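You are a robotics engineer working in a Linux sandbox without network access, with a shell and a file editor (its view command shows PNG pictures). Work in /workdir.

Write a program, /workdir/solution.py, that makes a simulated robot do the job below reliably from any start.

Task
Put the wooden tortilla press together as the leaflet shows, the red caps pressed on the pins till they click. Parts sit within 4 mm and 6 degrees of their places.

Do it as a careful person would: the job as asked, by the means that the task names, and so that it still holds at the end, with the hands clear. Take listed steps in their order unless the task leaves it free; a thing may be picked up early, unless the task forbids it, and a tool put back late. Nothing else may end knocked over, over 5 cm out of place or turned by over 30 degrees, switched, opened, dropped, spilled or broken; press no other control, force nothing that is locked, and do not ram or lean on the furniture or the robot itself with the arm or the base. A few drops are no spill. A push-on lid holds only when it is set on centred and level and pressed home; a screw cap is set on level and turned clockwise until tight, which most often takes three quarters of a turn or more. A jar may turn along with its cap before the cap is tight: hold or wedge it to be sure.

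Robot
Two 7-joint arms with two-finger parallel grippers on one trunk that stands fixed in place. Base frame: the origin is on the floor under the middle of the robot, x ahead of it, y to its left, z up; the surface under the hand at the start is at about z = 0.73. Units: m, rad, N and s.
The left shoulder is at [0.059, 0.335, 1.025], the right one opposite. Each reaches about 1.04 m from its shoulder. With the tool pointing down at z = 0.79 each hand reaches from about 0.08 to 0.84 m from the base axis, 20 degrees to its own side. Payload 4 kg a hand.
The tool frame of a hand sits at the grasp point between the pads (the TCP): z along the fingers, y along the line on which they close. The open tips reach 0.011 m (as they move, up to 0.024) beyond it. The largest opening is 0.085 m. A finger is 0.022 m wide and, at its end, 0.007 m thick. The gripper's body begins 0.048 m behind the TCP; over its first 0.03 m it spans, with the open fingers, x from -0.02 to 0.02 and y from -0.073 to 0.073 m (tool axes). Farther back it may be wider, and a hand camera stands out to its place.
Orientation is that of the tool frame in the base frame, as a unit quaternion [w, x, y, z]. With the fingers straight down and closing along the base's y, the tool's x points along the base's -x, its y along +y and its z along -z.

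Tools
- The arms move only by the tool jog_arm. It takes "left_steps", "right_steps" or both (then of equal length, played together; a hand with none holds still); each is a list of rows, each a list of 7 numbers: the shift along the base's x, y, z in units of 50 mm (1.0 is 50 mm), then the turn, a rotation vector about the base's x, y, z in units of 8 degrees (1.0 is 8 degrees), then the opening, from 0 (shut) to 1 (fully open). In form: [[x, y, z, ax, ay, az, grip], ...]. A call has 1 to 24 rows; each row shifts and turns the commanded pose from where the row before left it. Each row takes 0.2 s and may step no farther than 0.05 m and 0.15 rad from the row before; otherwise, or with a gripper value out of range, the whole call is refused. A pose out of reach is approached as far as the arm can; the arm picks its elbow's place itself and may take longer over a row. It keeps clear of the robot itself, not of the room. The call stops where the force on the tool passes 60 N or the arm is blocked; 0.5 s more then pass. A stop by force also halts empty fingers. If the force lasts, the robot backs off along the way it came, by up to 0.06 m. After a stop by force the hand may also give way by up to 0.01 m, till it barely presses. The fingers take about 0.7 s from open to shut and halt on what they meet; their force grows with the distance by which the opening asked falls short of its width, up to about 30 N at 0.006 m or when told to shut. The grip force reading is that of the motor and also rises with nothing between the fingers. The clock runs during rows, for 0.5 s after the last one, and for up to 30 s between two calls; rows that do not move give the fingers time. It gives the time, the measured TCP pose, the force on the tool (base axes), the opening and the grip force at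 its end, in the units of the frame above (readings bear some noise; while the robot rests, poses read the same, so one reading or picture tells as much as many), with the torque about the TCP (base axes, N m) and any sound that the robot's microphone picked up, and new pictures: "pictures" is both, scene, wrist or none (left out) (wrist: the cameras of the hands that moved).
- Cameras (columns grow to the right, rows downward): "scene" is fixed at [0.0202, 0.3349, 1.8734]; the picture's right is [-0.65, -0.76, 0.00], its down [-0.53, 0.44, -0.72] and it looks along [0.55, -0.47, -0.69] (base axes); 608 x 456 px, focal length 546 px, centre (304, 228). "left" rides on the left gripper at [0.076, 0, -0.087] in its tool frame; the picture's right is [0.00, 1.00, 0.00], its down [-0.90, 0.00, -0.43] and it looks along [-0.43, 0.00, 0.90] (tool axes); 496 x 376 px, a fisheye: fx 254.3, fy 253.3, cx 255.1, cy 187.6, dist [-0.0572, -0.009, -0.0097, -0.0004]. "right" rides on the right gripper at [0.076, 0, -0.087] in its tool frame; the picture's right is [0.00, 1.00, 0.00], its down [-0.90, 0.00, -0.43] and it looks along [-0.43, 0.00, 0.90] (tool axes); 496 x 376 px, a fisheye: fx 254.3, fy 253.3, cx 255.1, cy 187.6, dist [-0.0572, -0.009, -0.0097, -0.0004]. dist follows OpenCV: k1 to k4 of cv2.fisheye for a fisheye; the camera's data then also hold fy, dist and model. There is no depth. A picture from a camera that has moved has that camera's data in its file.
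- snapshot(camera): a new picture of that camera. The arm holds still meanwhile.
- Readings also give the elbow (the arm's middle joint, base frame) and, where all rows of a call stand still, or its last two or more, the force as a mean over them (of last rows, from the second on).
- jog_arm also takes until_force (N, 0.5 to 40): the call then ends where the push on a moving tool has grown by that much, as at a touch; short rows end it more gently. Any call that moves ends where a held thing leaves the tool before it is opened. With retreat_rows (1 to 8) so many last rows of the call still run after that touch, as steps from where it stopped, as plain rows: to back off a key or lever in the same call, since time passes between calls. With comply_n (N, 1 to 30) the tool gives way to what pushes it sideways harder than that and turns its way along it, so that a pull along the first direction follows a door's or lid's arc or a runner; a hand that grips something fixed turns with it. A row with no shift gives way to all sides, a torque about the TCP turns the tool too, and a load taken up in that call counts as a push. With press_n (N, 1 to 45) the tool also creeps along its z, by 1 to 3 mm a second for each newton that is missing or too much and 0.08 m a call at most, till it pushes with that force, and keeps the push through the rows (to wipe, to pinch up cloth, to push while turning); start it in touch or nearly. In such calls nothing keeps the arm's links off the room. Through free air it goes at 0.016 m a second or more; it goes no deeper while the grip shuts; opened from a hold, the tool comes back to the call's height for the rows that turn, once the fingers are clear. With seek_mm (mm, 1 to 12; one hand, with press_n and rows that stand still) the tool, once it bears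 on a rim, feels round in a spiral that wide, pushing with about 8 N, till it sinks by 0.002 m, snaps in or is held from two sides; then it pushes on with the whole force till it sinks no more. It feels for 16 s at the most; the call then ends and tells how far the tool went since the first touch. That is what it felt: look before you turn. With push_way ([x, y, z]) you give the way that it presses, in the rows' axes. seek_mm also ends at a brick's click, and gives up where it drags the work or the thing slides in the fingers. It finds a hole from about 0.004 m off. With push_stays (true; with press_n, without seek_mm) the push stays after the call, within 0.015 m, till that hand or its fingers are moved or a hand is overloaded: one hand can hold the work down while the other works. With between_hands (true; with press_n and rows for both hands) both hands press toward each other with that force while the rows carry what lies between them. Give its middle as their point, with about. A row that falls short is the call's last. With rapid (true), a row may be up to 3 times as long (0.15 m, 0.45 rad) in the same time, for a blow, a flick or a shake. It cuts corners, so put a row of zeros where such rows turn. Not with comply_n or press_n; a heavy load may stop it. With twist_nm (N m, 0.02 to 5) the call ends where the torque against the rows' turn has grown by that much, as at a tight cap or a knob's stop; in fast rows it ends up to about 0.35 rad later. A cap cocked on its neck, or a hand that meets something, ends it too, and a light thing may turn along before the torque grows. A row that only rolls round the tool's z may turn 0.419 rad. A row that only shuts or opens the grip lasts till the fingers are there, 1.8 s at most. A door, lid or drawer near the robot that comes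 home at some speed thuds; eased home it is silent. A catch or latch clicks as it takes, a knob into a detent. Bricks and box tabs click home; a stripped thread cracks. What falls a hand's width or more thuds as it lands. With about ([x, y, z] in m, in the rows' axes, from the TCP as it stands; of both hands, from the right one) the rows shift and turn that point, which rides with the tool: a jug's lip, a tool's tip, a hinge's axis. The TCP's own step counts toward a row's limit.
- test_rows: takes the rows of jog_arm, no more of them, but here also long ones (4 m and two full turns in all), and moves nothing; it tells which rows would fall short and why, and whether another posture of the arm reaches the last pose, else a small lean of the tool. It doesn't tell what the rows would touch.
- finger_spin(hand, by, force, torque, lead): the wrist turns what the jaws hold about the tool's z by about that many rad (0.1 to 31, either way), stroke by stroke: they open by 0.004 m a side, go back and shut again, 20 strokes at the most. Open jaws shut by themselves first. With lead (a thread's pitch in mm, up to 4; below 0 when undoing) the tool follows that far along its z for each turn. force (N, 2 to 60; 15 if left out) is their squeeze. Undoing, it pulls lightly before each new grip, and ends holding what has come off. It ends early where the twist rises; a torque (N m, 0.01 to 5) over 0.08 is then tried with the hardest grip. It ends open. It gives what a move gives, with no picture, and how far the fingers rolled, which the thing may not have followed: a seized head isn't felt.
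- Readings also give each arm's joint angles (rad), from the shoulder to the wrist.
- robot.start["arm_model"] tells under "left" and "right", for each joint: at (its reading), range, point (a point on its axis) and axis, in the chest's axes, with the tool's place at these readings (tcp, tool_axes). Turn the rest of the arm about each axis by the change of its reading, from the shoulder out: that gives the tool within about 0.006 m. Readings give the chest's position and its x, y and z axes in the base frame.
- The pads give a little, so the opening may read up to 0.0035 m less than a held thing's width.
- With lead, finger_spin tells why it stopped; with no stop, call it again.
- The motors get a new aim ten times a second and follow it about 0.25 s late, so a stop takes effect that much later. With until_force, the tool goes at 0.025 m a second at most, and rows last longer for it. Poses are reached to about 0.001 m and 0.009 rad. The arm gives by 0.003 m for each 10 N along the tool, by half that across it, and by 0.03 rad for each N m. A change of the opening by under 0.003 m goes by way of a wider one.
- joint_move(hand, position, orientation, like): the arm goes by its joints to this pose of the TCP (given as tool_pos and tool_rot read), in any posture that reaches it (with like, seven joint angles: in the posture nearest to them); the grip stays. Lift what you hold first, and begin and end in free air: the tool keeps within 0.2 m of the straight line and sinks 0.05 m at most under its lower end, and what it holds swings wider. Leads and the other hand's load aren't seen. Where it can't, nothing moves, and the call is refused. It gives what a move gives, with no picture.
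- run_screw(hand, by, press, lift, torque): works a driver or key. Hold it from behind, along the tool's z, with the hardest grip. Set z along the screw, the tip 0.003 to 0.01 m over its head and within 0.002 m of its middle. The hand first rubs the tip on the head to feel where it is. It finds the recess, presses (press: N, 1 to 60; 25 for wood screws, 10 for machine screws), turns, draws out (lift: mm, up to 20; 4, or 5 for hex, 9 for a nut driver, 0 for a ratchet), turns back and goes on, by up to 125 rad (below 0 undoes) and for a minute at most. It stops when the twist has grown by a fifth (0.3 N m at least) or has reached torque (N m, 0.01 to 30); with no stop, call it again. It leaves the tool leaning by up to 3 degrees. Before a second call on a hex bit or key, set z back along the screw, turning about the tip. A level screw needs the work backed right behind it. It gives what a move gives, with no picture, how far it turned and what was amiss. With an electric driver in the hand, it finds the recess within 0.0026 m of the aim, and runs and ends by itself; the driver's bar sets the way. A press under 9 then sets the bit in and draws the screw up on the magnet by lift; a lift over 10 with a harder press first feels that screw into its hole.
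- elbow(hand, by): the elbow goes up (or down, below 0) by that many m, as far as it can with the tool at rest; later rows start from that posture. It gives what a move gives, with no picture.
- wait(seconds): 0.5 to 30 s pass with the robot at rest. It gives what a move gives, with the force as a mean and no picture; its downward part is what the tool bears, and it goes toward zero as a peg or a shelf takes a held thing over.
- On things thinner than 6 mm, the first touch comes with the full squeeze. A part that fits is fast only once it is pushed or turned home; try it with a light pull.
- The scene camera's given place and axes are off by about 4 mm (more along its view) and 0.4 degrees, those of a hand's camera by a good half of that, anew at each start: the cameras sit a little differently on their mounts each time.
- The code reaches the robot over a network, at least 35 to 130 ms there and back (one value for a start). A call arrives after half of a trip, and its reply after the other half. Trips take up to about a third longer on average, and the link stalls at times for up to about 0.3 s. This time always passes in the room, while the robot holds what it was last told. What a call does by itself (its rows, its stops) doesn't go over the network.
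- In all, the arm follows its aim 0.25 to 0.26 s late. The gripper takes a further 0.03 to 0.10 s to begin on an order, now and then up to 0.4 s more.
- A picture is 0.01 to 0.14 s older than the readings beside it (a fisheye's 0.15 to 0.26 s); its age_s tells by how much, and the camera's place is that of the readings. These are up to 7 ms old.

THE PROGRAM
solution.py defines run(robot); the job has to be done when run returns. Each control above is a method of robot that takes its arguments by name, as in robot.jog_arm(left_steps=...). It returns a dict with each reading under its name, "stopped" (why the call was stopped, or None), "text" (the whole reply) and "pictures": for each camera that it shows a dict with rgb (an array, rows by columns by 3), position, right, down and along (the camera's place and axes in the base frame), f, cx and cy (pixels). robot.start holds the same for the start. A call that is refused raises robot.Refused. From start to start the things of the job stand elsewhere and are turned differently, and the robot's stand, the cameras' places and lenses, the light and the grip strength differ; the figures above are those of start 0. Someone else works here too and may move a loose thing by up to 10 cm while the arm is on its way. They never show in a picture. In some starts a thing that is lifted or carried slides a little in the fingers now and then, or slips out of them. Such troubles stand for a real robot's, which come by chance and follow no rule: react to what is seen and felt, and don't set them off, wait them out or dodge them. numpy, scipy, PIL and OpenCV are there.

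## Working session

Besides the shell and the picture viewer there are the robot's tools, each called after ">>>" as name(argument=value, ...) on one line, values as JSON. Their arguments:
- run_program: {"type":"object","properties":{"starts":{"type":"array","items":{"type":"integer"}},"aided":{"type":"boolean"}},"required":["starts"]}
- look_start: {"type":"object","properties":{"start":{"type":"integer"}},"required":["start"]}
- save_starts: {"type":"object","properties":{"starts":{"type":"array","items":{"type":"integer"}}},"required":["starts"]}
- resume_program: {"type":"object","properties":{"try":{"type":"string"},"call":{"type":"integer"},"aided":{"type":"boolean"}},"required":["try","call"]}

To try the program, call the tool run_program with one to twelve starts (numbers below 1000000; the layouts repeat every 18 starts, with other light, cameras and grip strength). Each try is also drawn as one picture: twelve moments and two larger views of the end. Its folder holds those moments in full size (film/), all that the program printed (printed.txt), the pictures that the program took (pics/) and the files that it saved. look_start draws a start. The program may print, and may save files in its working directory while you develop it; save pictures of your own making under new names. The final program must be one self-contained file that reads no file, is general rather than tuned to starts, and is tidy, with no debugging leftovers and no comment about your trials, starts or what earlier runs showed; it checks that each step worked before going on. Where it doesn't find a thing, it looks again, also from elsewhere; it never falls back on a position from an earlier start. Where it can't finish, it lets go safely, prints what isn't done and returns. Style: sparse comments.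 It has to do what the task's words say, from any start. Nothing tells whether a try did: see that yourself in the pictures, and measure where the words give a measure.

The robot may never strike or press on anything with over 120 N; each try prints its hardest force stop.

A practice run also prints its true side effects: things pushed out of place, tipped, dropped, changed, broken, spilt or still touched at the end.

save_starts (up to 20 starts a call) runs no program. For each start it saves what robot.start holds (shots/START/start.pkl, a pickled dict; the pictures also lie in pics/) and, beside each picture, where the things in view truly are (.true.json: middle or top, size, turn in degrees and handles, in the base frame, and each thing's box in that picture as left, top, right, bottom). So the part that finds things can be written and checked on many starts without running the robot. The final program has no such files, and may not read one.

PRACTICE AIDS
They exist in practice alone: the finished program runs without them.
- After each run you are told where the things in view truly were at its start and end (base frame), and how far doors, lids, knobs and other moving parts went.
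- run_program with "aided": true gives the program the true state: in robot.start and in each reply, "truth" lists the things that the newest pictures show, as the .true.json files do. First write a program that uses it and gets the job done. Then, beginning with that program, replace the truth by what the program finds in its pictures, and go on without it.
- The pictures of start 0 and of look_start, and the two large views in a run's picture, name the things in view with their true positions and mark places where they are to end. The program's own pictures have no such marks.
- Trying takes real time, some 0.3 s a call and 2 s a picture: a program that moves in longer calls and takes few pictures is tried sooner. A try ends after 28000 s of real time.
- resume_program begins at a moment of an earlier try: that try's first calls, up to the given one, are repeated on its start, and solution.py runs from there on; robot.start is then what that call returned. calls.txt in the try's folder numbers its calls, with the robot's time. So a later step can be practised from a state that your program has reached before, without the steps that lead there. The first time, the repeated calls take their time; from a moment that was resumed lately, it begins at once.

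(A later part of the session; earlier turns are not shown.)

```bash
cd /workdir; ls; wc -l src/*; cat src/a_geo.py
```

```text
dev
pics
runs
shots
solution.py
src
start0
  250 src/a_geo.py
  333 src/b_see.py
  182 src/c_arm.py
  366 src/d_job.py
  182 src/e_run.py
  328 src/f_run.py
 1641 total
"""Assembles the tortilla press. Lengths are in mm, poses are 4x4 matrices in the robot's base frame."""
import itertools
from collections import namedtuple
from contextlib import suppress
from functools import lru_cache

import cv2
import numpy as np
from numpy.linalg import inv, norm
from scipy.linalg import eigvalsh
from scipy.spatial.transform import Rotation

X, Y, Z = np.eye(3)
SIDE = {'left': 1, 'right': -1}
OTHER = {'left': 'right', 'right': 'left'}
rng = np.random.default_rng(0)


class Trouble(Exception):
    pass


class NoWay(Trouble):
    pass


# ---------------------------------------------------------------- geometry

def frame(p=(0, 0, 0), R=np.eye(3)):
    T = np.eye(4)
    T[:3, :3], T[:3, 3] = R, p
    return T


def shift(*p):
    return frame(p if len(p) == 3 else p[0])


def turn(axis, degrees):
    return frame(R=Rotation.from_rotvec(np.radians(degrees) * axis).as_matrix())


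def apply(T, P):
    return P @ np.swapaxes(T[..., :3, :3], -1, -2) + (T[..., None, :3, 3] if T.ndim > 2 else T[:3, 3])


def unit(v):
    return v / (norm(v, axis=-1, keepdims=True) + 1e-12)


def twist(v):
    """Pose from a shift and a rotation vector in degrees; also for stacks."""
    T = np.tile(np.eye(4), v.shape[:-1] + (1, 1))
    T[..., :3, :3], T[..., :3, 3] = Rotation.from_rotvec(np.radians(v[..., 3:])).as_matrix(), v[..., :3]
    return T


def untwist(T):
    return np.r_[T[:3, 3], np.degrees(Rotation.from_matrix(T[:3, :3]).as_rotvec())]


def angle(a, b):
    return np.degrees(np.arccos(np.clip(unit(a) @ unit(b), -1, 1)))


class Shape:
    """A union of boxes and rods (round about their own x), each given as (frame, half sizes, is a rod)."""

    def __init__(self, solids=()):
        self.solids = list(solids)
        self.frames = np.array([s[0] for s in self.solids]).reshape(-1, 4, 4)
        self.half = np.array([s[1] for s in self.solids]).reshape(-1, 3)
        self.round = np.array([s[2] for s in self.solids], bool)

    def at(self, T):
        return Shape(zip(T @ self.frames, self.half, self.round))

    def __add__(self, other):
        return Shape(self.solids + other.solids)

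    def local(self, P):
        R = self.frames[:, :3, :3]
        flat = P @ R.transpose(1, 0, 2).reshape(3, -1)
        return flat.reshape(len(P), len(R), 3) - np.einsum('bi,bij->bj', self.frames[:, :3, 3], R)

    def distances(self, P):
        L = self.local(P)
        q = np.abs(L) - self.half
        q[:, self.round, 1] = norm(L[:, self.round, 1:], axis=2) - self.half[self.round, 1]
        q[:, self.round, 2] = -1e3
        return norm(np.maximum(q, 0), axis=2) + np.minimum(q.max(2), 0)

    def hides(self, P, eye):
        start = self.local(P)
        way = unit(self.local(eye[None]) - start) + 1e-9
        half = np.maximum(self.half - 0.25, 0)
        a, b = (-half - start) / way, (half - start) / way
        near, far = np.minimum(a, b).max(2), np.maximum(a, b).min(2)
        s, w = start[..., 1:], way[..., 1:]
        ww, sw = (w * w).sum(2), (s * w).sum(2)
        root = np.sqrt(np.maximum(sw * sw - ww * ((s * s).sum(2) - half[:, 1] ** 2), 0))
        near = np.where(self.round, np.maximum(near, (-sw - root) / ww), near)
        far = np.where(self.round, np.minimum(far, (-sw + root) / ww), far)
        return ((far > np.maximum(near, 0.8)) & (near < norm(P - eye, axis=1)[:, None])).any(1)

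    def skins(self, step):
        out = []
        for T, half, is_rod in self.solids:
            xs, ys, zs = (np.linspace(-h, h, int(2 * h / step) + 2) for h in half)
            if is_rod:
                a = np.linspace(0, 2 * np.pi, 4 * int(1.6 * half[1] / step + 3), endpoint=False)
                P = np.array([(x, half[1] * np.cos(b), half[1] * np.sin(b)) for x in xs for b in a])
            else:
                P = np.array(list(itertools.product(xs, ys, zs)))
                P = P[(np.abs(P) > half - 1e-6).any(1)]
            out.append(apply(T, P))
        return out


def box(x0, x1, y0, y1, z0, z1):
    lo, hi = np.array([x0, y0, z0]), np.array([x1, y1, z1])
    return shift((lo + hi) / 2), np.abs(hi - lo) / 2, False


def rod(a, b, radius):
    a, b = np.array(a, float), np.array(b, float)
    x = unit(b - a)
    y = unit(np.cross(np.eye(3)[np.argmin(np.abs(x))], x))
    return frame((a + b) / 2, np.c_[x, y, np.cross(x, y)]), np.array([norm(b - a) / 2, radius, radius]), True


def ring(centre, axis, radius):
    return rod(centre, centre + 0.01 * axis, radius)


class Model:
    """What a part looks like: its solids, the rings drawn on them (holes), its colour and its middle."""

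    def __init__(self, colour, middle, solids, rings=()):
        self.colour, self.middle, self.shape = colour, np.array(middle, float), Shape(solids)
        self.finish = 'matt' if colour == 'steel' else 'plain'
        self.skin = np.concatenate(self.shape.skins(9))
        self.step = np.clip(norm(np.ptp(self.skin, axis=0)) / 60, 1.5, 4)
        rows = []
        for i, (T, half, is_rod) in enumerate(solids + list(rings)):
            P, along = self.rims(half) if is_rod else self.ridges(half)
            P = apply(T, P)
            keep = self.bare(P, i) if i < len(solids) else np.ones(len(P), bool)
            rows.append(np.c_[P, along @ T[:3, :3].T][keep])
        self.creases = np.concatenate(rows)
        P = rng.uniform(self.skin.min(0), self.skin.max(0), (20000, 3))
        P = P[self.shape.distances(P).min(1) < -1]
        for T, half, _ in rings:
            if half[1] > 20:
                P = P[norm(P[:, :2] - T[:2, 3], axis=1) > half[1] + 10]
        chosen, gap = [], norm(P - self.middle, axis=1)
        for _ in range(60):
            chosen.append(P[gap.argmax()])
            gap = np.minimum(gap, norm(P - chosen[-1], axis=1))
        self.filling = np.array(chosen)

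    def bare(self, P, i):
        return (np.delete(self.shape.distances(P), i, 1) > 0.4).all(1)

    def spread(self, half):
        n = int((2 * half - 3) / self.step)
        return (np.arange(n) - (n - 1) / 2) * self.step

    def ridges(self, half):
        rows = [(np.roll((t, u * half[k - 2], v * half[k - 1]), k), np.eye(3)[k])
                for k in range(3) for u in (-1, 1) for v in (-1, 1) for t in self.spread(half[k])]
        return (np.array(a) for a in zip(*rows))

    def rims(self, half):
        a = np.linspace(0, 2 * np.pi, int(6.3 * half[1] / self.step) + 4, endpoint=False)
        ends = (-half[0], half[0]) if half[0] > 0.1 else (0,)
        rows = [((x, half[1] * np.cos(b), half[1] * np.sin(b)), (0, -np.sin(b), np.cos(b))) for x in ends for b in a]
        return (np.array(a) for a in zip(*rows))

    def edges(self, T, eye):
        """Points and directions, in the part's frame, of the edges that show from the eye."""
        eye, rows = apply(inv(T), eye), [self.creases]
        for i, (F, half, is_rod) in enumerate(self.shape.solids):
            e = (eye - F[:3, 3]) @ F[:3, :3]
            if is_rod and norm(e[1:]) > half[1]:
                for a in np.arctan2(e[2], e[1]) + np.array([-1, 1]) * np.arccos(half[1] / norm(e[1:])):
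                    P = apply(F, np.outer(self.spread(half[0]), X) + half[1] * (np.cos(a) * Y + np.sin(a) * Z))
                    rows.append(np.c_[P, np.tile(F[:3, 0], (len(P), 1))][self.bare(P, i)])
        rows = np.concatenate(rows)
        return rows[~self.shape.hides(rows[:, :3], eye)]


# Base: x toward the low fork, y toward the pins' heads. Lid and lever lie along their x; pin and cap
# have their origin at the head's inner face and at the mouth, with x toward the tip and the closed end.
LOW, TALL = np.array([115, 0, 45.3]), np.array([-115, 0, 94.3])


def fork(hinge, back):
    x, _, z = hinge
    solids = [box(np.sign(x) * 132.9, np.sign(x) * 139.4, -29.7, 29.7, 26.9, back),
              box(np.sign(x) * 84.5, np.sign(x) * 139.4, -29.7, 29.7, 4.3, 26.9)]
    for s in (-1, 1):
        solids += [rod((x, s * 14.8, z), (x, s * 30, z), 16.4), box(x - 16.1, x + 16.1, s * 14.8, s * 30, 26.9, z - 9)]
    return solids


MODELS = {
    'base': Model('wood', (0, 0, 30),
                  [box(-84.5, 84.5, -84.5, 84.5, 4.3, 26.9), box(-131.1, -98.9, -14.8, 14.8, 26.9, 77.9)]
                  + fork(LOW, 48.7) + fork(TALL, 98),
                  [ring(28.1 * Z, Z, 70)] + [ring(h + s * Y, Y, 4.5) for h in (LOW, TALL) for s in (-30, 30)]),
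    'lid': Model('wood', (20, 0, 17),
                 [box(-77.5, 77.5, -77.5, 77.5, 0, 18.5), box(-59.5, 77.5, -13.7, 13.7, 18.5, 33.1),
                  box(77.5, 108.6, -13.7, 13.7, 2.8, 33.1), rod((114.7, -13.7, 17.1), (114.7, 13.7, 17.1), 16.5),
                  rod((0, 0, 33.1), (0, 0, 43), 4), rod((30, 0, 33.1), (30, 0, 43), 4)],
                 [ring(np.array([114.7, s, 17.1]), Y, 4.5) for s in (-13.7, 13.7)]),
    'lever': Model('dark', (115, 0, 0),
                   [rod((0, -13.8, 0), (0, 13.8, 0), 16.4), box(10, 164.2, -13.8, 13.8, -10.8, 10.8),
                    box(164.2, 249, -13.4, 13.4, -7.6, 7.6)],
                   [ring(s * Y, Y, 4.5) for s in (-13.8, 13.8)]),
    'saddle': Model('black', (0, 0, 0), [box(-27.8, 27.8, -13.7, 13.7, -9.9, 9.9)],
                    [ring(np.array([x, 0, z]), Z, 4.6) for x in (-15, 15) for z in (-9.9, 9.9)]),
    'pin': Model('steel', (15, 0, 0), [rod(-23.7 * X, -0.3 * X, 10.8), rod(-0.3 * X, 73 * X, 3.9)]),
    'cap': Model('red', (12, 0, 0), [rod(0.3 * X, 23.7 * X, 10.8)], [ring(0.3 * X, X, 4.2)]),
}
CAMERA = frame((75.7, 0, -87), np.array([[0, -0.9019, -0.432], [1, 0, 0], [0, -0.432, 0.9019]]))
TIP = 24


@lru_cache(None)
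def gripper(width):
    """The fingers (first six solids) and their links at an opening in whole mm, in the tool frame."""
    y, ahead = width / 2, np.sqrt(57.1 ** 2 - (width / 2 - 4.9) ** 2) - 43.5
    knuckle = np.arctan2(43.5 + ahead, y - 4.9) - 0.97
    elbow = np.array([30.6 + 31.7 * np.cos(knuckle), -83.5 + 31.7 * np.sin(knuckle)])
    solids = []
    for s in (-1, 1):
        solids += [box(-11, 11, s * y, s * (y + 7), ahead - 26.5, ahead + 11),
                   box(-7.5, 7.5, s * (y + 7), s * (y + 15), ahead - 30, ahead - 4),
                   box(-13, 13, s * (y + 3), s * (y + 28), ahead - 44, ahead - 28)]
    for s in (-1, 1):
        for a, b, depth in ((elbow, (y + 25.7, ahead - 40), 14), ((12.7, -77), (y + 7.8, ahead - 34), 20),
                            ((30.6, -83.5), elbow, 14)):
            a, b = np.r_[0, s * a[0], a[1]], np.r_[0, s * b[0], b[1]]
            z = unit(b - a)
            solids.append((frame((a + b) / 2, np.c_[X, np.cross(z, X), z]),
                           np.array([depth, 7.5, norm(b - a) / 2 + 6]), False))
    return Shape(solids + [box(-30, 30, -40, 40, -100, -63)])
```

```bash
cd /workdir; cat src/b_see.py
```

```text
# ---------------------------------------------------------------- seeing

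def ramp(v, zero, one):
    return np.clip((v - zero) / (one - zero), 0, 1)


class View:
    """A hand camera's picture with its colour and edge maps. mounts[hand] is the camera in the tool frame."""

    def __init__(self, picture, hand, tool, mounts, fingers):
        self.lens, self.hand, self.tool, self.mounts, self.fingers = picture, hand, tool, mounts, fingers
        rgb = cv2.GaussianBlur(picture['rgb'].astype(np.float32), (0, 0), 0.6) + 2
        light = rgb.mean(2)
        grey = (np.ptp(rgb, axis=2) < 0.25 * light) & (light > 60)
        grey[0, 0] = True
        rgb /= np.median(rgb[grey & (light >= np.percentile(light[grey], 70))], 0)
        r, g, b = rgb.transpose(2, 0, 1)
        self.features = {'plain': 200 * np.dstack([rgb.mean(2), 1.5 * (r - g), g - b])}
        self.features['matt'] = matt = self.features['plain'].copy()
        matt[..., 0] = cv2.morphologyEx(matt[..., 0], cv2.MORPH_OPEN, cv2.getStructuringElement(cv2.MORPH_ELLIPSE, (5, 5)))
        self.colours = self.classify(np.log(rgb.mean(2)), np.log(r / g), np.log(g / b))
        rows, cols = np.indices(light.shape)
        self.inside = np.hypot(cols - picture['cx'], rows - picture['cy']) < 0.93 * picture['f']
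        self.inside[:4] = self.inside[-4:] = self.inside[:, :4] = self.inside[:, -4:] = False
        self.open = self.inside & ~self.outline(fingers, 3)
        self.edge_gaps = {finish: self.chamfer(f) for finish, f in self.features.items()}

    @staticmethod
    def classify(light, red, yellow):
        brown = ramp(red, 0.10, 0.18) * ramp(red, 0.65, 0.52)
        pale = ramp(yellow - 0.85 * red, -0.06, 0.03)
        grey = ramp(red, 0.18, 0.10)
        level = np.clip(255 + 100 * (light - 0.3), 0, 255).astype(np.uint8)
        relief = cv2.GaussianBlur(np.abs(level - cv2.medianBlur(level, 41).astype(np.float32)), (0, 0), 1)
        return {'wood': brown * pale, 'dark': brown * (1 - pale) * ramp(light, -0.6, -0.8),
                'black': grey * ramp(light, -0.85, -1.1), 'red': ramp(red, 0.5, 0.65),
                'steel': grey * ramp(light, -1.2, -0.9) * ramp(relief, 3, 12)}

    @staticmethod
    def chamfer(features):
        """Distance to the nearest edge, for eight directions of the edge's normal."""
        gx, gy = (cv2.Sobel(features, cv2.CV_32F, *d) for d in ((1, 0), (0, 1)))
        xx, yy, xy = (gx * gx).sum(2), (gy * gy).sum(2), (gx * gy).sum(2)
        way, size = 0.5 * np.arctan2(2 * xy, xx - yy), np.sqrt(xx + yy)
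        edge = cv2.Canny((size * np.cos(way)).astype(np.int16), (size * np.sin(way)).astype(np.int16),
                         20, 36, L2gradient=True) > 0
        return np.stack([cv2.distanceTransform(
            (~(edge & (np.cos(2 * (way - k * np.pi / 8)) > 0.72))).astype(np.uint8), cv2.DIST_L2, 3) for k in range(8)])

    @property
    def pose(self):
        return self.tool @ self.mounts[self.hand]

    @property
    def eye(self):
        return self.pose[:3, 3]

    def bend(self, theta):
        return theta * np.polyval(np.r_[self.lens['dist'][::-1], 1], theta * theta)

    def project(self, P):
        T, c = self.pose, self.lens
        Q = (P - T[:3, 3]) @ T[:3, :3]
        r = np.hypot(Q[..., 0], Q[..., 1]) + 1e-9
        scale = self.bend(np.minimum(np.arctan2(r, Q[..., 2]), 1.3)) / r
        return Q[..., :2] * scale[..., None] * (c['f'], c['fy']) + (c['cx'], c['cy'])

    def rays(self, uv):
        c = self.lens
        q = (uv - (c['cx'], c['cy'])) / (c['f'], c['fy'])
        table = np.linspace(0, 1.3, 200)
        theta = np.interp(norm(q, axis=1), self.bend(table), table)
        return np.c_[unit(q) * np.sin(theta)[:, None], np.cos(theta)] @ self.pose[:3, :3].T

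    def pixels(self, uv):
        rows, cols = self.inside.shape
        return (np.clip(uv[..., 1] + 0.5, 0, rows - 1).astype(int), np.clip(uv[..., 0] + 0.5, 0, cols - 1).astype(int))

    def outline(self, shape, grow):
        mask = np.zeros(self.inside.shape, np.uint8)
        for P in shape.skins(20):
            P = P[unit(P - self.eye) @ self.pose[:3, 2] > 0.25]
            if len(P):
                cv2.fillConvexPoly(mask, cv2.convexHull(self.project(P).round().astype(np.int32)), 1)
        return cv2.dilate(mask, np.ones((2 * grow + 1,) * 2, np.uint8)) > 0

    def evidence(self, colour, known):
        """For each pixel, how much it speaks for (+) or against (-) a further thing of that colour."""
        mine = self.colours[colour]
        cover = np.max([m for c, m in self.colours.items() if c != 'steel'], 0)
        gain = np.ones_like(mine)
        for model, T in known:
            if model.colour == colour or {model.colour, colour} == {'wood', 'dark'}:
                gain[self.outline(model.shape.at(T), 2)] = 0.25 if model.colour == colour else 0.7
        return (mine * gain - (1 - mine) * (1 - 0.7 * cover)) * self.open

    def glints(self, T, others):
        """For the places in view along a pin's shaft, whether a bright line runs between darker flanks."""
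        P = apply(T, np.outer(np.arange(6, 70, 4), X))
        P = P[self.open[self.pixels(self.project(P))] & ~others.hides(P, self.eye)]
        across = unit(np.cross(T[:3, 0], P - self.eye))
        cut = self.features['plain'][self.pixels(self.project(P + np.multiply.outer(np.linspace(-3.6, 3.6, 15), across)))][..., 0]
        flanks = np.maximum(np.minimum.accumulate(cut), np.minimum.accumulate(cut[::-1])[::-1])
        return ramp((cut / flanks).max(0), 1.05, 1.25)

    def visible(self, model, T, others):
        """Edge points of a part at T that this view shows, in the part's frame, with their image normals."""
        rows = model.edges(T, self.eye)
        P, along = apply(T, rows[:, :3]), rows[:, 3:] @ T[:3, :3].T
        uv = self.project(P)
        d = self.project(P + 0.5 * along) - uv
        normal = unit(d)[:, ::-1] * (-1, 1)
        keep = self.inside[self.pixels(uv)] & (norm(d, axis=1) * norm(P - self.eye, axis=1) > 45)
        screen = self.fingers + others
        side = unit(np.cross(along, P - self.eye))
        for offset in (-1.2, 1.2):
            if keep.any():
                keep[keep] = ~screen.hides((P + offset * side + 2 * unit(self.eye - P))[keep], self.eye)
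        return rows[keep, :3], normal[keep]

    @staticmethod
    def nearest_edges(features, uv, normal, reach):
        """Offset along each normal to the likeliest edge, and that edge's strength."""
        t = np.arange(-reach - 1, reach + 1.01, 0.5)
        q = (uv[:, None] + t[:, None] * normal[:, None]).astype(np.float32)
        v = cv2.remap(features, q[..., 0], q[..., 1], cv2.INTER_CUBIC)
        g, t = norm(v[:, 2:] - v[:, :-2], axis=2), t[1:-1]
        peak = (g[:, 1:-1] >= g[:, 2:]) & (g[:, 1:-1] > g[:, :-2])
        k = np.argmax(peak * np.sqrt(g[:, 1:-1]) * np.exp(-0.5 * (t[1:-1] / reach) ** 2), 1) + 1
        i = np.arange(len(k))
        a, b, c = g[i, k - 1], g[i, k], g[i, k + 1]
        return t[k] + np.clip(0.25 * (a - c) / (a - 2 * b + c - 1e-6), -0.5, 0.5), b * peak[i, k - 1]

    def constraints(self, model, T, others, reach):
        """Edge points in the world, their misfits in px, the misfits' gradients and weights."""
        P, normal = self.visible(model, T, others)
        if not len(P):
            return P, np.zeros(0), P, np.zeros(0)
        P = apply(T, P)
        uv = self.project(P)
        offset, strength = self.nearest_edges(self.features[model.finish], uv, normal, reach)
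        slope = np.stack([((self.project(P + 0.1 * e) - uv) * normal).sum(1) * 10 for e in np.eye(3)], 1)
        return P, offset, slope, ramp(strength, 2.5, 14)


def jacobian(P, slope, F):
    """Change of the misfits with a twist in the axes of F and about its origin."""
    return np.c_[slope @ F[:3, :3], np.radians(np.cross(P - F[:3, 3], slope) @ F[:3, :3])]


def robust_step(J, offset, weight, reach, sigma, drift):
    step = np.zeros(J.shape[1])
    for _ in range(6):
        w = weight / (1 + ((offset - J @ step) / max(0.4, reach / 4)) ** 2)
        step = np.linalg.solve(J.T * w @ J + np.diag(sigma ** -2.0), J.T @ (w * offset) - drift / sigma ** 2)
    return step


class Fit:
    """A part's pose refined on the edges in some views. sigma says how far it may stray, in the given axes.
    Each view may also be off by a small shift of its own, mostly along its line of sight."""

    def __init__(self, model, T, views, others, sigma, axes=None):
        self.model, self.views, self.others, self.sigma = model, views, others, np.array(sigma, float)
        self.F = frame(apply(T, model.middle)) if axes is None else axes
        self.first, self.drift = T, np.zeros(6 + 3 * len(views))
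        self.sights = [rod(v.eye, self.F[:3, 3], 0)[0][:3, :3] for v in views]
        doubts = np.outer([0.15 + 0.0025 * norm(v.eye - self.F[:3, 3]) for v in views], (4, 1, 1))
        self.sweep()
        for reach in (3, 2, 1.5):
            rows = []
            for k, v in enumerate(views):
                P, offset, slope, weight = v.constraints(model, self.shift(k) @ self.pose, others, reach)
                J = np.zeros((len(P), len(self.drift)))
                J[:, :6], J[:, 6 + 3 * k:9 + 3 * k] = jacobian(P, slope, self.F), slope @ self.sights[k]
                rows.append((J, offset, weight))
            self.drift += robust_step(*map(np.concatenate, zip(*rows)), reach, np.r_[sigma, doubts.ravel()], self.drift)
        self.rate()

    @property
    def pose(self):
        return self.moved(self.drift[:6])

    def shift(self, k):
        return shift(self.sights[k] @ self.drift[6 + 3 * k:9 + 3 * k])

    def moved(self, v):
        return self.F @ twist(v) @ inv(self.F) @ self.first

    def sweep(self):
        """Random search that needs no point-to-edge pairing, so that grain and glints do not mislead it."""
        seen = []
        for v in self.views:
            P, normal = v.visible(self.model, self.first, self.others)
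            pick = rng.permutation(len(P))[:140]
            seen.append((v, P[pick], np.round(np.arctan2(*normal[pick].T[::-1]) * 8 / np.pi).astype(int) % 8))
        spread, best = np.diag(self.sigma ** 2), np.zeros((1, 6))
        for blur in (4, 3, 2, 1.5, 1.2):
            tries = np.r_[best, best[rng.integers(len(best), size=250)] + rng.multivariate_normal(np.zeros(6), spread, 250)]
            poses = self.moved(tries)
            score = -0.3 * ((tries / self.sigma) ** 2).sum(1)
            for v, P, bins in seen:
                gaps = v.edge_gaps[self.model.finish][(bins, *v.pixels(v.project(apply(poses, P))))]
                score += np.exp(-0.5 * (gaps / blur) ** 2).sum(1)
            best = tries[np.argsort(-score)[:12]]
            spread = 0.5 * np.cov(best.T) + 0.1 * spread
        self.drift[:6] = best[0]

    def rate(self):
        """The share of the edges in view that the pictures confirm: in all, in each view, and in the
        direction that is worst off; and the share of the part that shows its colour."""
        hits, ways, shades = [], [], []
        for k, v in enumerate(self.views):
            T = self.shift(k) @ self.pose
            _, offset, slope, weight = v.constraints(self.model, T, self.others, 1.5)
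            hits.append(weight ** 0.5 * ramp(np.abs(offset), 1.3, 0.7))
            ways.append(unit(slope)[:, :2])
            P = apply(T, self.model.filling)
            at = v.pixels(v.project(P))
            shades.append(v.glints(T, self.others) if self.model.colour == 'steel' else
                          v.colours[self.model.colour][at][v.open[at] & ~self.others.hides(P, v.eye)])
        self.each = [h.sum() / (len(h) + 2) for h in hits]
        hits, ways, shades = map(np.concatenate, (hits, ways, shades))
        self.count, self.edges = len(hits), hits.sum() / (len(hits) + 5)
        self.worst = eigvalsh(ways.T * hits @ ways + 0.5 * np.eye(2), ways.T @ ways + np.eye(2))[0]
        self.colour = (shades.sum() + 1) / (len(shades) + 2)


def mouth_first(T, views):
    """A cap's pose, turned end for end if the views show its hole at the other end."""
    circle = 7.5 * np.array([(0, np.cos(a), np.sin(a)) for a in np.arange(8) * np.pi / 4])
    vote = 0
    for v in views:
        for x, sign in ((0.3, 1), (23.7, -1)):
            P = apply(T, np.r_[0.2 * circle, circle] + x * X)
            facing, at = -sign * T[:3, 0] @ unit(v.eye - P[0]), v.pixels(v.project(P))
            if facing > 0.3 and v.open[at].all():
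                red = v.lens['rgb'][at][:, 0] + 3.0
                vote += sign * facing * (0.75 - min(np.median(red[:8]) / np.median(red[8:]), 1))
    return T if vote >= 0 else T @ shift(24 * X) @ turn(Z, 180)


# The ways a part can lie: its tilt, and the height of its origin over what it lies on.
LYING = {'base': [(np.eye(4), 0)], 'lid': [(np.eye(4), 0)], 'lever': [(np.eye(4), 20), (turn(Y, 1.5), 16)],
         'saddle': [(np.eye(4), 10)] * 3 + [(turn(X, 90), 14), (turn(Y, 90), 28)],
         'pin': [(np.eye(4), 20), (turn(Y, 5.5), 10)],
         'cap': [(np.eye(4), 20), (np.eye(4), 11), (turn(Y, 90), 24), (turn(Y, -90), 0)]}


def distinct(model, poses, count, gap):
    marks = apply(poses, model.middle + np.outer((-1, 1), X) * np.ptp(model.skin[:, 0]) / 2)
    kept, alive = [], np.ones(len(poses), bool)
    while alive.any() and len(kept) < count:
        kept.append(alive.argmax())
        alive &= norm(marks - marks[kept[-1]], axis=2).max(1) > gap
    return poses[kept]


def probes(kind, bare):
    """Points that should show the part's colour (+) and points that should not (-)."""
    model = MODELS[kind]
    circle = np.array([(np.cos(a), np.sin(a), 0) for a in np.arange(12) * np.pi / 6])
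    if kind == 'base':
        off = 45 * circle[:12 * bare] + 28 * Z
    else:
        size = np.ptp(model.skin, axis=0)
        off = (model.skin.min(0) + size / 2) + circle / np.abs(circle).max(1, keepdims=True) * (size / 2 + 20)
    return np.r_[model.filling, off], np.r_[np.ones(len(model.filling)), -np.ones(len(off))]


def guesses(kind, views, known, floor, within, rise, bare=True):
    """Poses at which a part would cover pixels of its colour in all views, the best first."""
    model, (points, signs) = MODELS[kind], probes(kind, bare)
    maps = [cv2.GaussianBlur(v.evidence(model.colour, known), (0, 0), 1.3) for v in views]
    size = np.ptp(model.skin[:, 0])
    seeds = []
    for v, m in zip(views, maps):
        spots = np.argwhere(m > 0.2)
        if not len(spots):
            continue
        n = 60000 // len(views)
        way = v.rays(spots[rng.integers(len(spots), size=n), ::-1].astype(float))
        mode = rng.integers(len(LYING[kind]), size=n)
        tilts, heights = (np.array(a)[mode] for a in zip(*LYING[kind]))
        raised = rng.uniform(size=n) * (rng.uniform(size=n) < 0.6) * (rise > 0)
        spin, lean = np.zeros((2, n, 6))
        spin[:, 5], lean[:, 3:5] = rng.uniform(0, 360, n), rng.normal(0, 12, (n, 2)) * (raised > 0)[:, None]
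        T = twist(lean) @ twist(spin) @ tilts
        anchor = np.einsum('nij,nj->ni', T[:, :3, :3], model.filling[rng.integers(len(model.filling), size=n)])
        far = (floor + heights + raised * rise + anchor[:, 2] - v.eye[2]) / np.minimum(way[:, 2], -0.05)
        T[:, :3, 3] = v.eye + way * far[:, None] - anchor
        seeds.append(T[within(apply(T, model.middle[None])[:, 0])][:20000 // len(views)])
    if not sum(map(len, seeds)):
        return []

    def score(poses, every=1):
        P = apply(poses, points[::every]).astype(np.float32)
        return sum(m[v.pixels(v.project(P))] @ signs[::every] for v, m in zip(views, maps))

    poses = np.concatenate(seeds)
    poses = poses[np.argsort(-score(poses, 3))[:2000]]
    poses = distinct(model, poses[np.argsort(-score(poses))], 24, size / 4)
    step = np.r_[[size / 30 + 2] * 2, 4, 1.5, 1.5, 5] * ((1, 1, 1.5, 3, 3, 1) if rise else 1)
    for k in range(7):
        centres = twist(np.c_[apply(poses, model.middle[None])[:, 0], np.zeros((len(poses), 3))])[:, None]
        moves = rng.normal(size=(len(poses), 50, 6)) * step * 0.75 ** k
        moves[:, 0] = 0
        tries = centres @ twist(moves.reshape(-1, 6)).reshape(len(poses), 50, 4, 4) @ inv(centres) @ poses[:, None]
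        scores = score(tries.reshape(-1, 4, 4)).reshape(len(poses), 50)
        poses, scores = tries[np.arange(len(poses)), scores.argmax(1)], scores.max(1)
    return distinct(model, poses[np.argsort(-scores)], 14 if kind == 'pin' or rise else 6, size / 8)


def calibrate(views, T, others, mounts, nominal):
    """Refines the base's pose together with how both cameras sit on their hands."""
    model, hands = MODELS['base'], list(mounts)
    sigma = np.r_[[30] * 3, [10] * 3, ([2, 2, 3] + [0.3] * 3) * 2]
    for reach in (7, 5, 3, 2, 1.5, 1.5):
        F, rows = frame(apply(T, model.middle)), []
        for v in views:
            P, offset, slope, weight = v.constraints(model, T, others, reach)
            J = np.zeros((len(P), 18))
            k = 6 + 6 * hands.index(v.hand)
            J[:, :6], J[:, k:k + 6] = jacobian(P, slope, F), -jacobian(P, slope, v.pose)
            rows.append((J, offset, weight))
        drift = np.r_[np.zeros(6), np.concatenate([untwist(inv(nominal[h]) @ mounts[h]) for h in hands])]
        step = robust_step(*map(np.concatenate, zip(*rows)), reach, sigma, drift)
        T = F @ twist(step[:6]) @ inv(F) @ T
        for h, v in zip(hands, step[6:].reshape(2, 6)):
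            mounts[h] = mounts[h] @ twist(v)
    return T
```

```bash
cd /workdir; cat src/c_arm.py
```

```text
# ---------------------------------------------------------------- moving

UPPER, FORE, HAND = 420.8, 314.3, 309.5
DOWN = turn(X, 180)


def shoulder(hand):
    return np.array([60, 330 * SIDE[hand], 1025.0])


def posture(hand, T):
    """Joint angles, elbow and wrist that reach tool poses with the elbow up; nan where they are too far."""
    top, wrist = shoulder(hand), T[..., :3, 3] - HAND * T[..., :3, 2]
    span = norm(wrist - top, axis=-1, keepdims=True)
    span = np.where((250 < span) & (span < UPPER + FORE), span, np.nan)
    way = (wrist - top) / span
    along = (UPPER ** 2 + span ** 2 - FORE ** 2) / (2 * span)
    elbow = top + along * way + np.sqrt(UPPER ** 2 - along ** 2) * unit(Z - way * way[..., 2:])
    x, y, z = np.moveaxis([(elbow - top) / UPPER, (wrist - elbow) / FORE, T[..., :3, 2], -T[..., :3, 0]], -1, 0)
    q = []
    for k in range(3):
        a = np.arctan2(y[k], x[k]) if k else np.arctan2(way[..., 1], way[..., 0])
        x, y = x * np.cos(a) + y * np.sin(a), y * np.cos(a) - x * np.sin(a)
        b = np.arctan2(x[k], z[k])
        x, z = x * np.cos(b) - z * np.sin(b), x * np.sin(b) + z * np.cos(b)
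        q += [a, b]
    return np.stack(q + [np.arctan2(y[3], x[3])], -1), elbow, wrist


def strain(hand, T):
    """How awkward tool poses are; infinite where the arm cannot work."""
    elbow, twisted, wrist, roll = np.moveaxis(np.abs(posture(hand, T)[0][..., 3:]), -1, 0)
    lean = np.degrees(np.arccos(np.clip(-T[..., 2, 2], -1, 1)))
    cost = 2 * np.maximum(0.8 - elbow, 0) + np.maximum(roll - 2.4, 0) + np.maximum(0.7 - wrist, 0) + (lean / 45) ** 2
    fine = (0.4 < elbow) & (elbow < 2.3) & (0.35 < wrist) & (wrist < 1.92) & (roll < 2.85) & (twisted < 1.9) & (lean < 68)
    return np.where(fine, cost, np.inf)


@lru_cache(None)
def hand_balls(width):
    """The hand with its camera and wrist as rows of (x, y, z, radius) in the tool frame."""
    solids = gripper(width).solids
    groups = ((Shape(solids[0:6:3]), 5, 0), (Shape(solids[1:6:3]), 10, 1), (Shape(solids[2:6:3] + solids[6:]), 22, 3))
    balls = [np.c_[P, np.full(len(P), r)] for shape, step, r in groups for P in shape.skins(step)]
    return np.concatenate(balls + [[(0, 0, -z, 48) for z in range(120, 340, 30)], [(72, 0, -105, 32), (55, 0, -140, 38)]])


def arm_shape(hand, T, width, elbow=None):
    wrist = T[:3, 3] - HAND * T[:3, 2]
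    elbow = posture(hand, T)[1] if elbow is None else elbow
    bulk = Shape([rod(-90 * Z, -360 * Z, 58), box(30, 110, -35, 35, -175, -80)])
    return (gripper(width) + bulk).at(T) + Shape([rod(shoulder(hand), elbow, 65), rod(elbow, wrist, 62)])


def between(A, B, long_way=False):
    """The poses from A to B as a function of the share done, and the way's length in full rows."""
    def parts(T):
        axis = np.cross(-Z, T[:3, 2])
        lean = unit(axis) * angle(-Z, T[:3, 2])
        x = T[:3, 0] @ twist(np.r_[0, 0, 0, lean])[:3, :3]
        return np.r_[T[:3, 3], lean[:2], np.degrees(np.arctan2(x[1], x[0]))]

    a = parts(A)
    d = parts(B) - a
    d[5] = (d[5] + 180) % 360 - 180
    d[5] -= 360 * np.sign(d[5]) * long_way

    def pose_at(s):
        v = a + s * d
        return twist(np.r_[v[:5], 0]) @ turn(Z, v[5]) @ DOWN

    return pose_at, max(norm(d[:3]) / 45, norm(d[3:]) / 6.5)


class Arms:
    def __init__(self, robot):
        self.robot, self.now, self.heard = robot, robot.start, ''
        self.aim = {h: self.pose(h) for h in SIDE}
        self.grip = {h: min(self.width(h), 85) for h in SIDE}
        self.load = dict.fromkeys(SIDE)
        self.nominal = {h: inv(self.pose(h)) @ self.camera(robot.start['pictures'][h]) for h in SIDE}
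        self.mounts = dict(self.nominal)

    @staticmethod
    def camera(picture):
        R = np.array([picture['right'], picture['down'], picture['along']]).T
        return frame(1000 * np.array(picture['position']), Rotation.from_matrix(R).as_matrix())

    def pose(self, hand):
        w, x, y, z = self.now[hand + '_tool_rot']
        return frame(1000 * np.array(self.now[hand + '_tool_pos']), Rotation.from_quat([x, y, z, w]).as_matrix())

    def width(self, hand):
        return int(np.clip(round(1000 * self.now[hand + '_grip_width']), 0, 85))

    def force(self, hand):
        return np.array(self.now[hand + '_wrist_force'])

    def clicked(self):
        return 'snap' in self.heard or 'click' in self.heard

    def roll(self, hand):
        return SIDE[hand] * self.now[hand + '_joint angles'][6]

    def elbow(self, hand):
        return 1000 * np.array(self.now[hand + '_elbow'])

    def shape(self, hand):
        return arm_shape(hand, self.pose(hand), self.width(hand), self.elbow(hand))

    def view(self, hand, picture=None):
        picture = picture or self.robot.snapshot(camera=hand)['pictures'][hand]
        fingers = gripper(self.width(hand)).at(self.pose(hand)) + self.shape(OTHER[hand])
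        return View(picture, hand, self.pose(hand), self.mounts, fingers)

    def jog(self, hand, rows, **options):
        """Runs rows and returns why they were stopped, if they were."""
        try:
            self.now = self.robot.jog_arm(**{hand + '_steps': [[*map(float, row), self.grip[hand] / 85] for row in rows]},
                                          pictures='none', **options)
        except self.robot.Refused as why:
            raise Trouble(f'a move was refused: {why}')
        self.heard += ' '.join(line for line in self.now['text'].split('\n') if line.startswith('heard'))
        stopped = self.now['stopped'] or ''
        self.aim[hand] = self.pose(hand)
        if self.load[hand] and ('left the tool' in stopped or self.width(hand) < self.load[hand] - 5):
            self.load[hand] = None
            raise Trouble('it slipped out of the fingers')
        return stopped

    def play(self, hand, poses, touch=None, trim=0.6):
        """Goes through up to 24 poses. True if a touch of that many newtons ended the move."""
        rows = [np.r_[(B - A)[:3, 3] / 50, untwist(B @ inv(A))[3:] / 8] for A, B in zip([self.aim[hand]] + poses, poses)]
        stopped = self.jog(hand, rows, **({'until_force': touch} if touch else {}))
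        if touch and 'as much as was asked' in stopped:
            return True
        error = untwist(inv(poses[-1]) @ self.pose(hand))
        if stopped or norm(error[:3]) > 10 or norm(error[3:]) > 4:
            raise Trouble(f'the {hand} arm was held up: {stopped}')
        # The arm sags a little under a load; going on from near the measured pose makes up for it.
        self.aim[hand] = poses[-1] @ twist(error * trim)
        return False

    def feel(self, hand, way, force, width=4):
        """Presses lightly along a way, feels round for the opening and goes on into it."""
        self.jog(hand, np.zeros((3, 6)), press_n=force, seek_mm=width, push_way=way.tolist())

    def set_grip(self, hand, width):
        self.grip[hand], self.load[hand] = width, None
        self.play(hand, [self.aim[hand]] * 3, trim=0)

    def glide(self, hand, goal, long_way=False):
        """A smooth move in free air. The elbow drifts as the joints turn, so it is put back up on the way."""
        pose_at, length = between(self.aim[hand], goal, long_way)
        shares = np.linspace(0, 1, 41)
        q = np.unwrap(posture(hand, np.array([pose_at(s) for s in shares]))[0][:, [0, 4]], axis=0)
        effort = np.r_[0, np.cumsum(np.fmax(np.abs(np.diff(q, axis=0)).max(1) / 0.6, length / 13 / 40))]
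        cuts = np.interp(np.linspace(0, effort[-1], int(effort[-1]) + 2), effort, shares)
        for a, b in zip(cuts, cuts[1:]):
            s = np.linspace(0, 1, int(1.5 * length * (b - a)) + 4)[1:]
            self.play(hand, [pose_at(a + (b - a) * t) for t in s * s * (3 - 2 * s)])
            drift = self.elbow(hand) - posture(hand, self.pose(hand))[1]
            if norm(drift) > 55 or (self.elbow(hand)[1] > 340 and drift[1] > 20):
                self.now = self.robot.elbow(hand=hand, by=0.2)

    def settle(self, hand, goal):
        for _ in range(2):
            error = untwist(inv(goal) @ self.pose(hand))
            if norm(error[:3]) < 1.1 and norm(error[3:]) < 0.5:
                return
            self.glide(hand, goal)

    def creep(self, hand, goal, touch, pace=4):
        """A slow straight move, of so many mm a row, that ends at a touch."""
        pose_at, length = between(self.aim[hand], goal)
        rows = int(max(norm(goal[:3, 3] - self.aim[hand][:3, 3]) / pace, 2 * length)) + 1
        for shares in np.array_split(np.linspace(0, 1, rows + 1)[1:], rows // 24 + 1):
            if self.play(hand, [pose_at(s) for s in shares], touch):
                return True
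        return False
```

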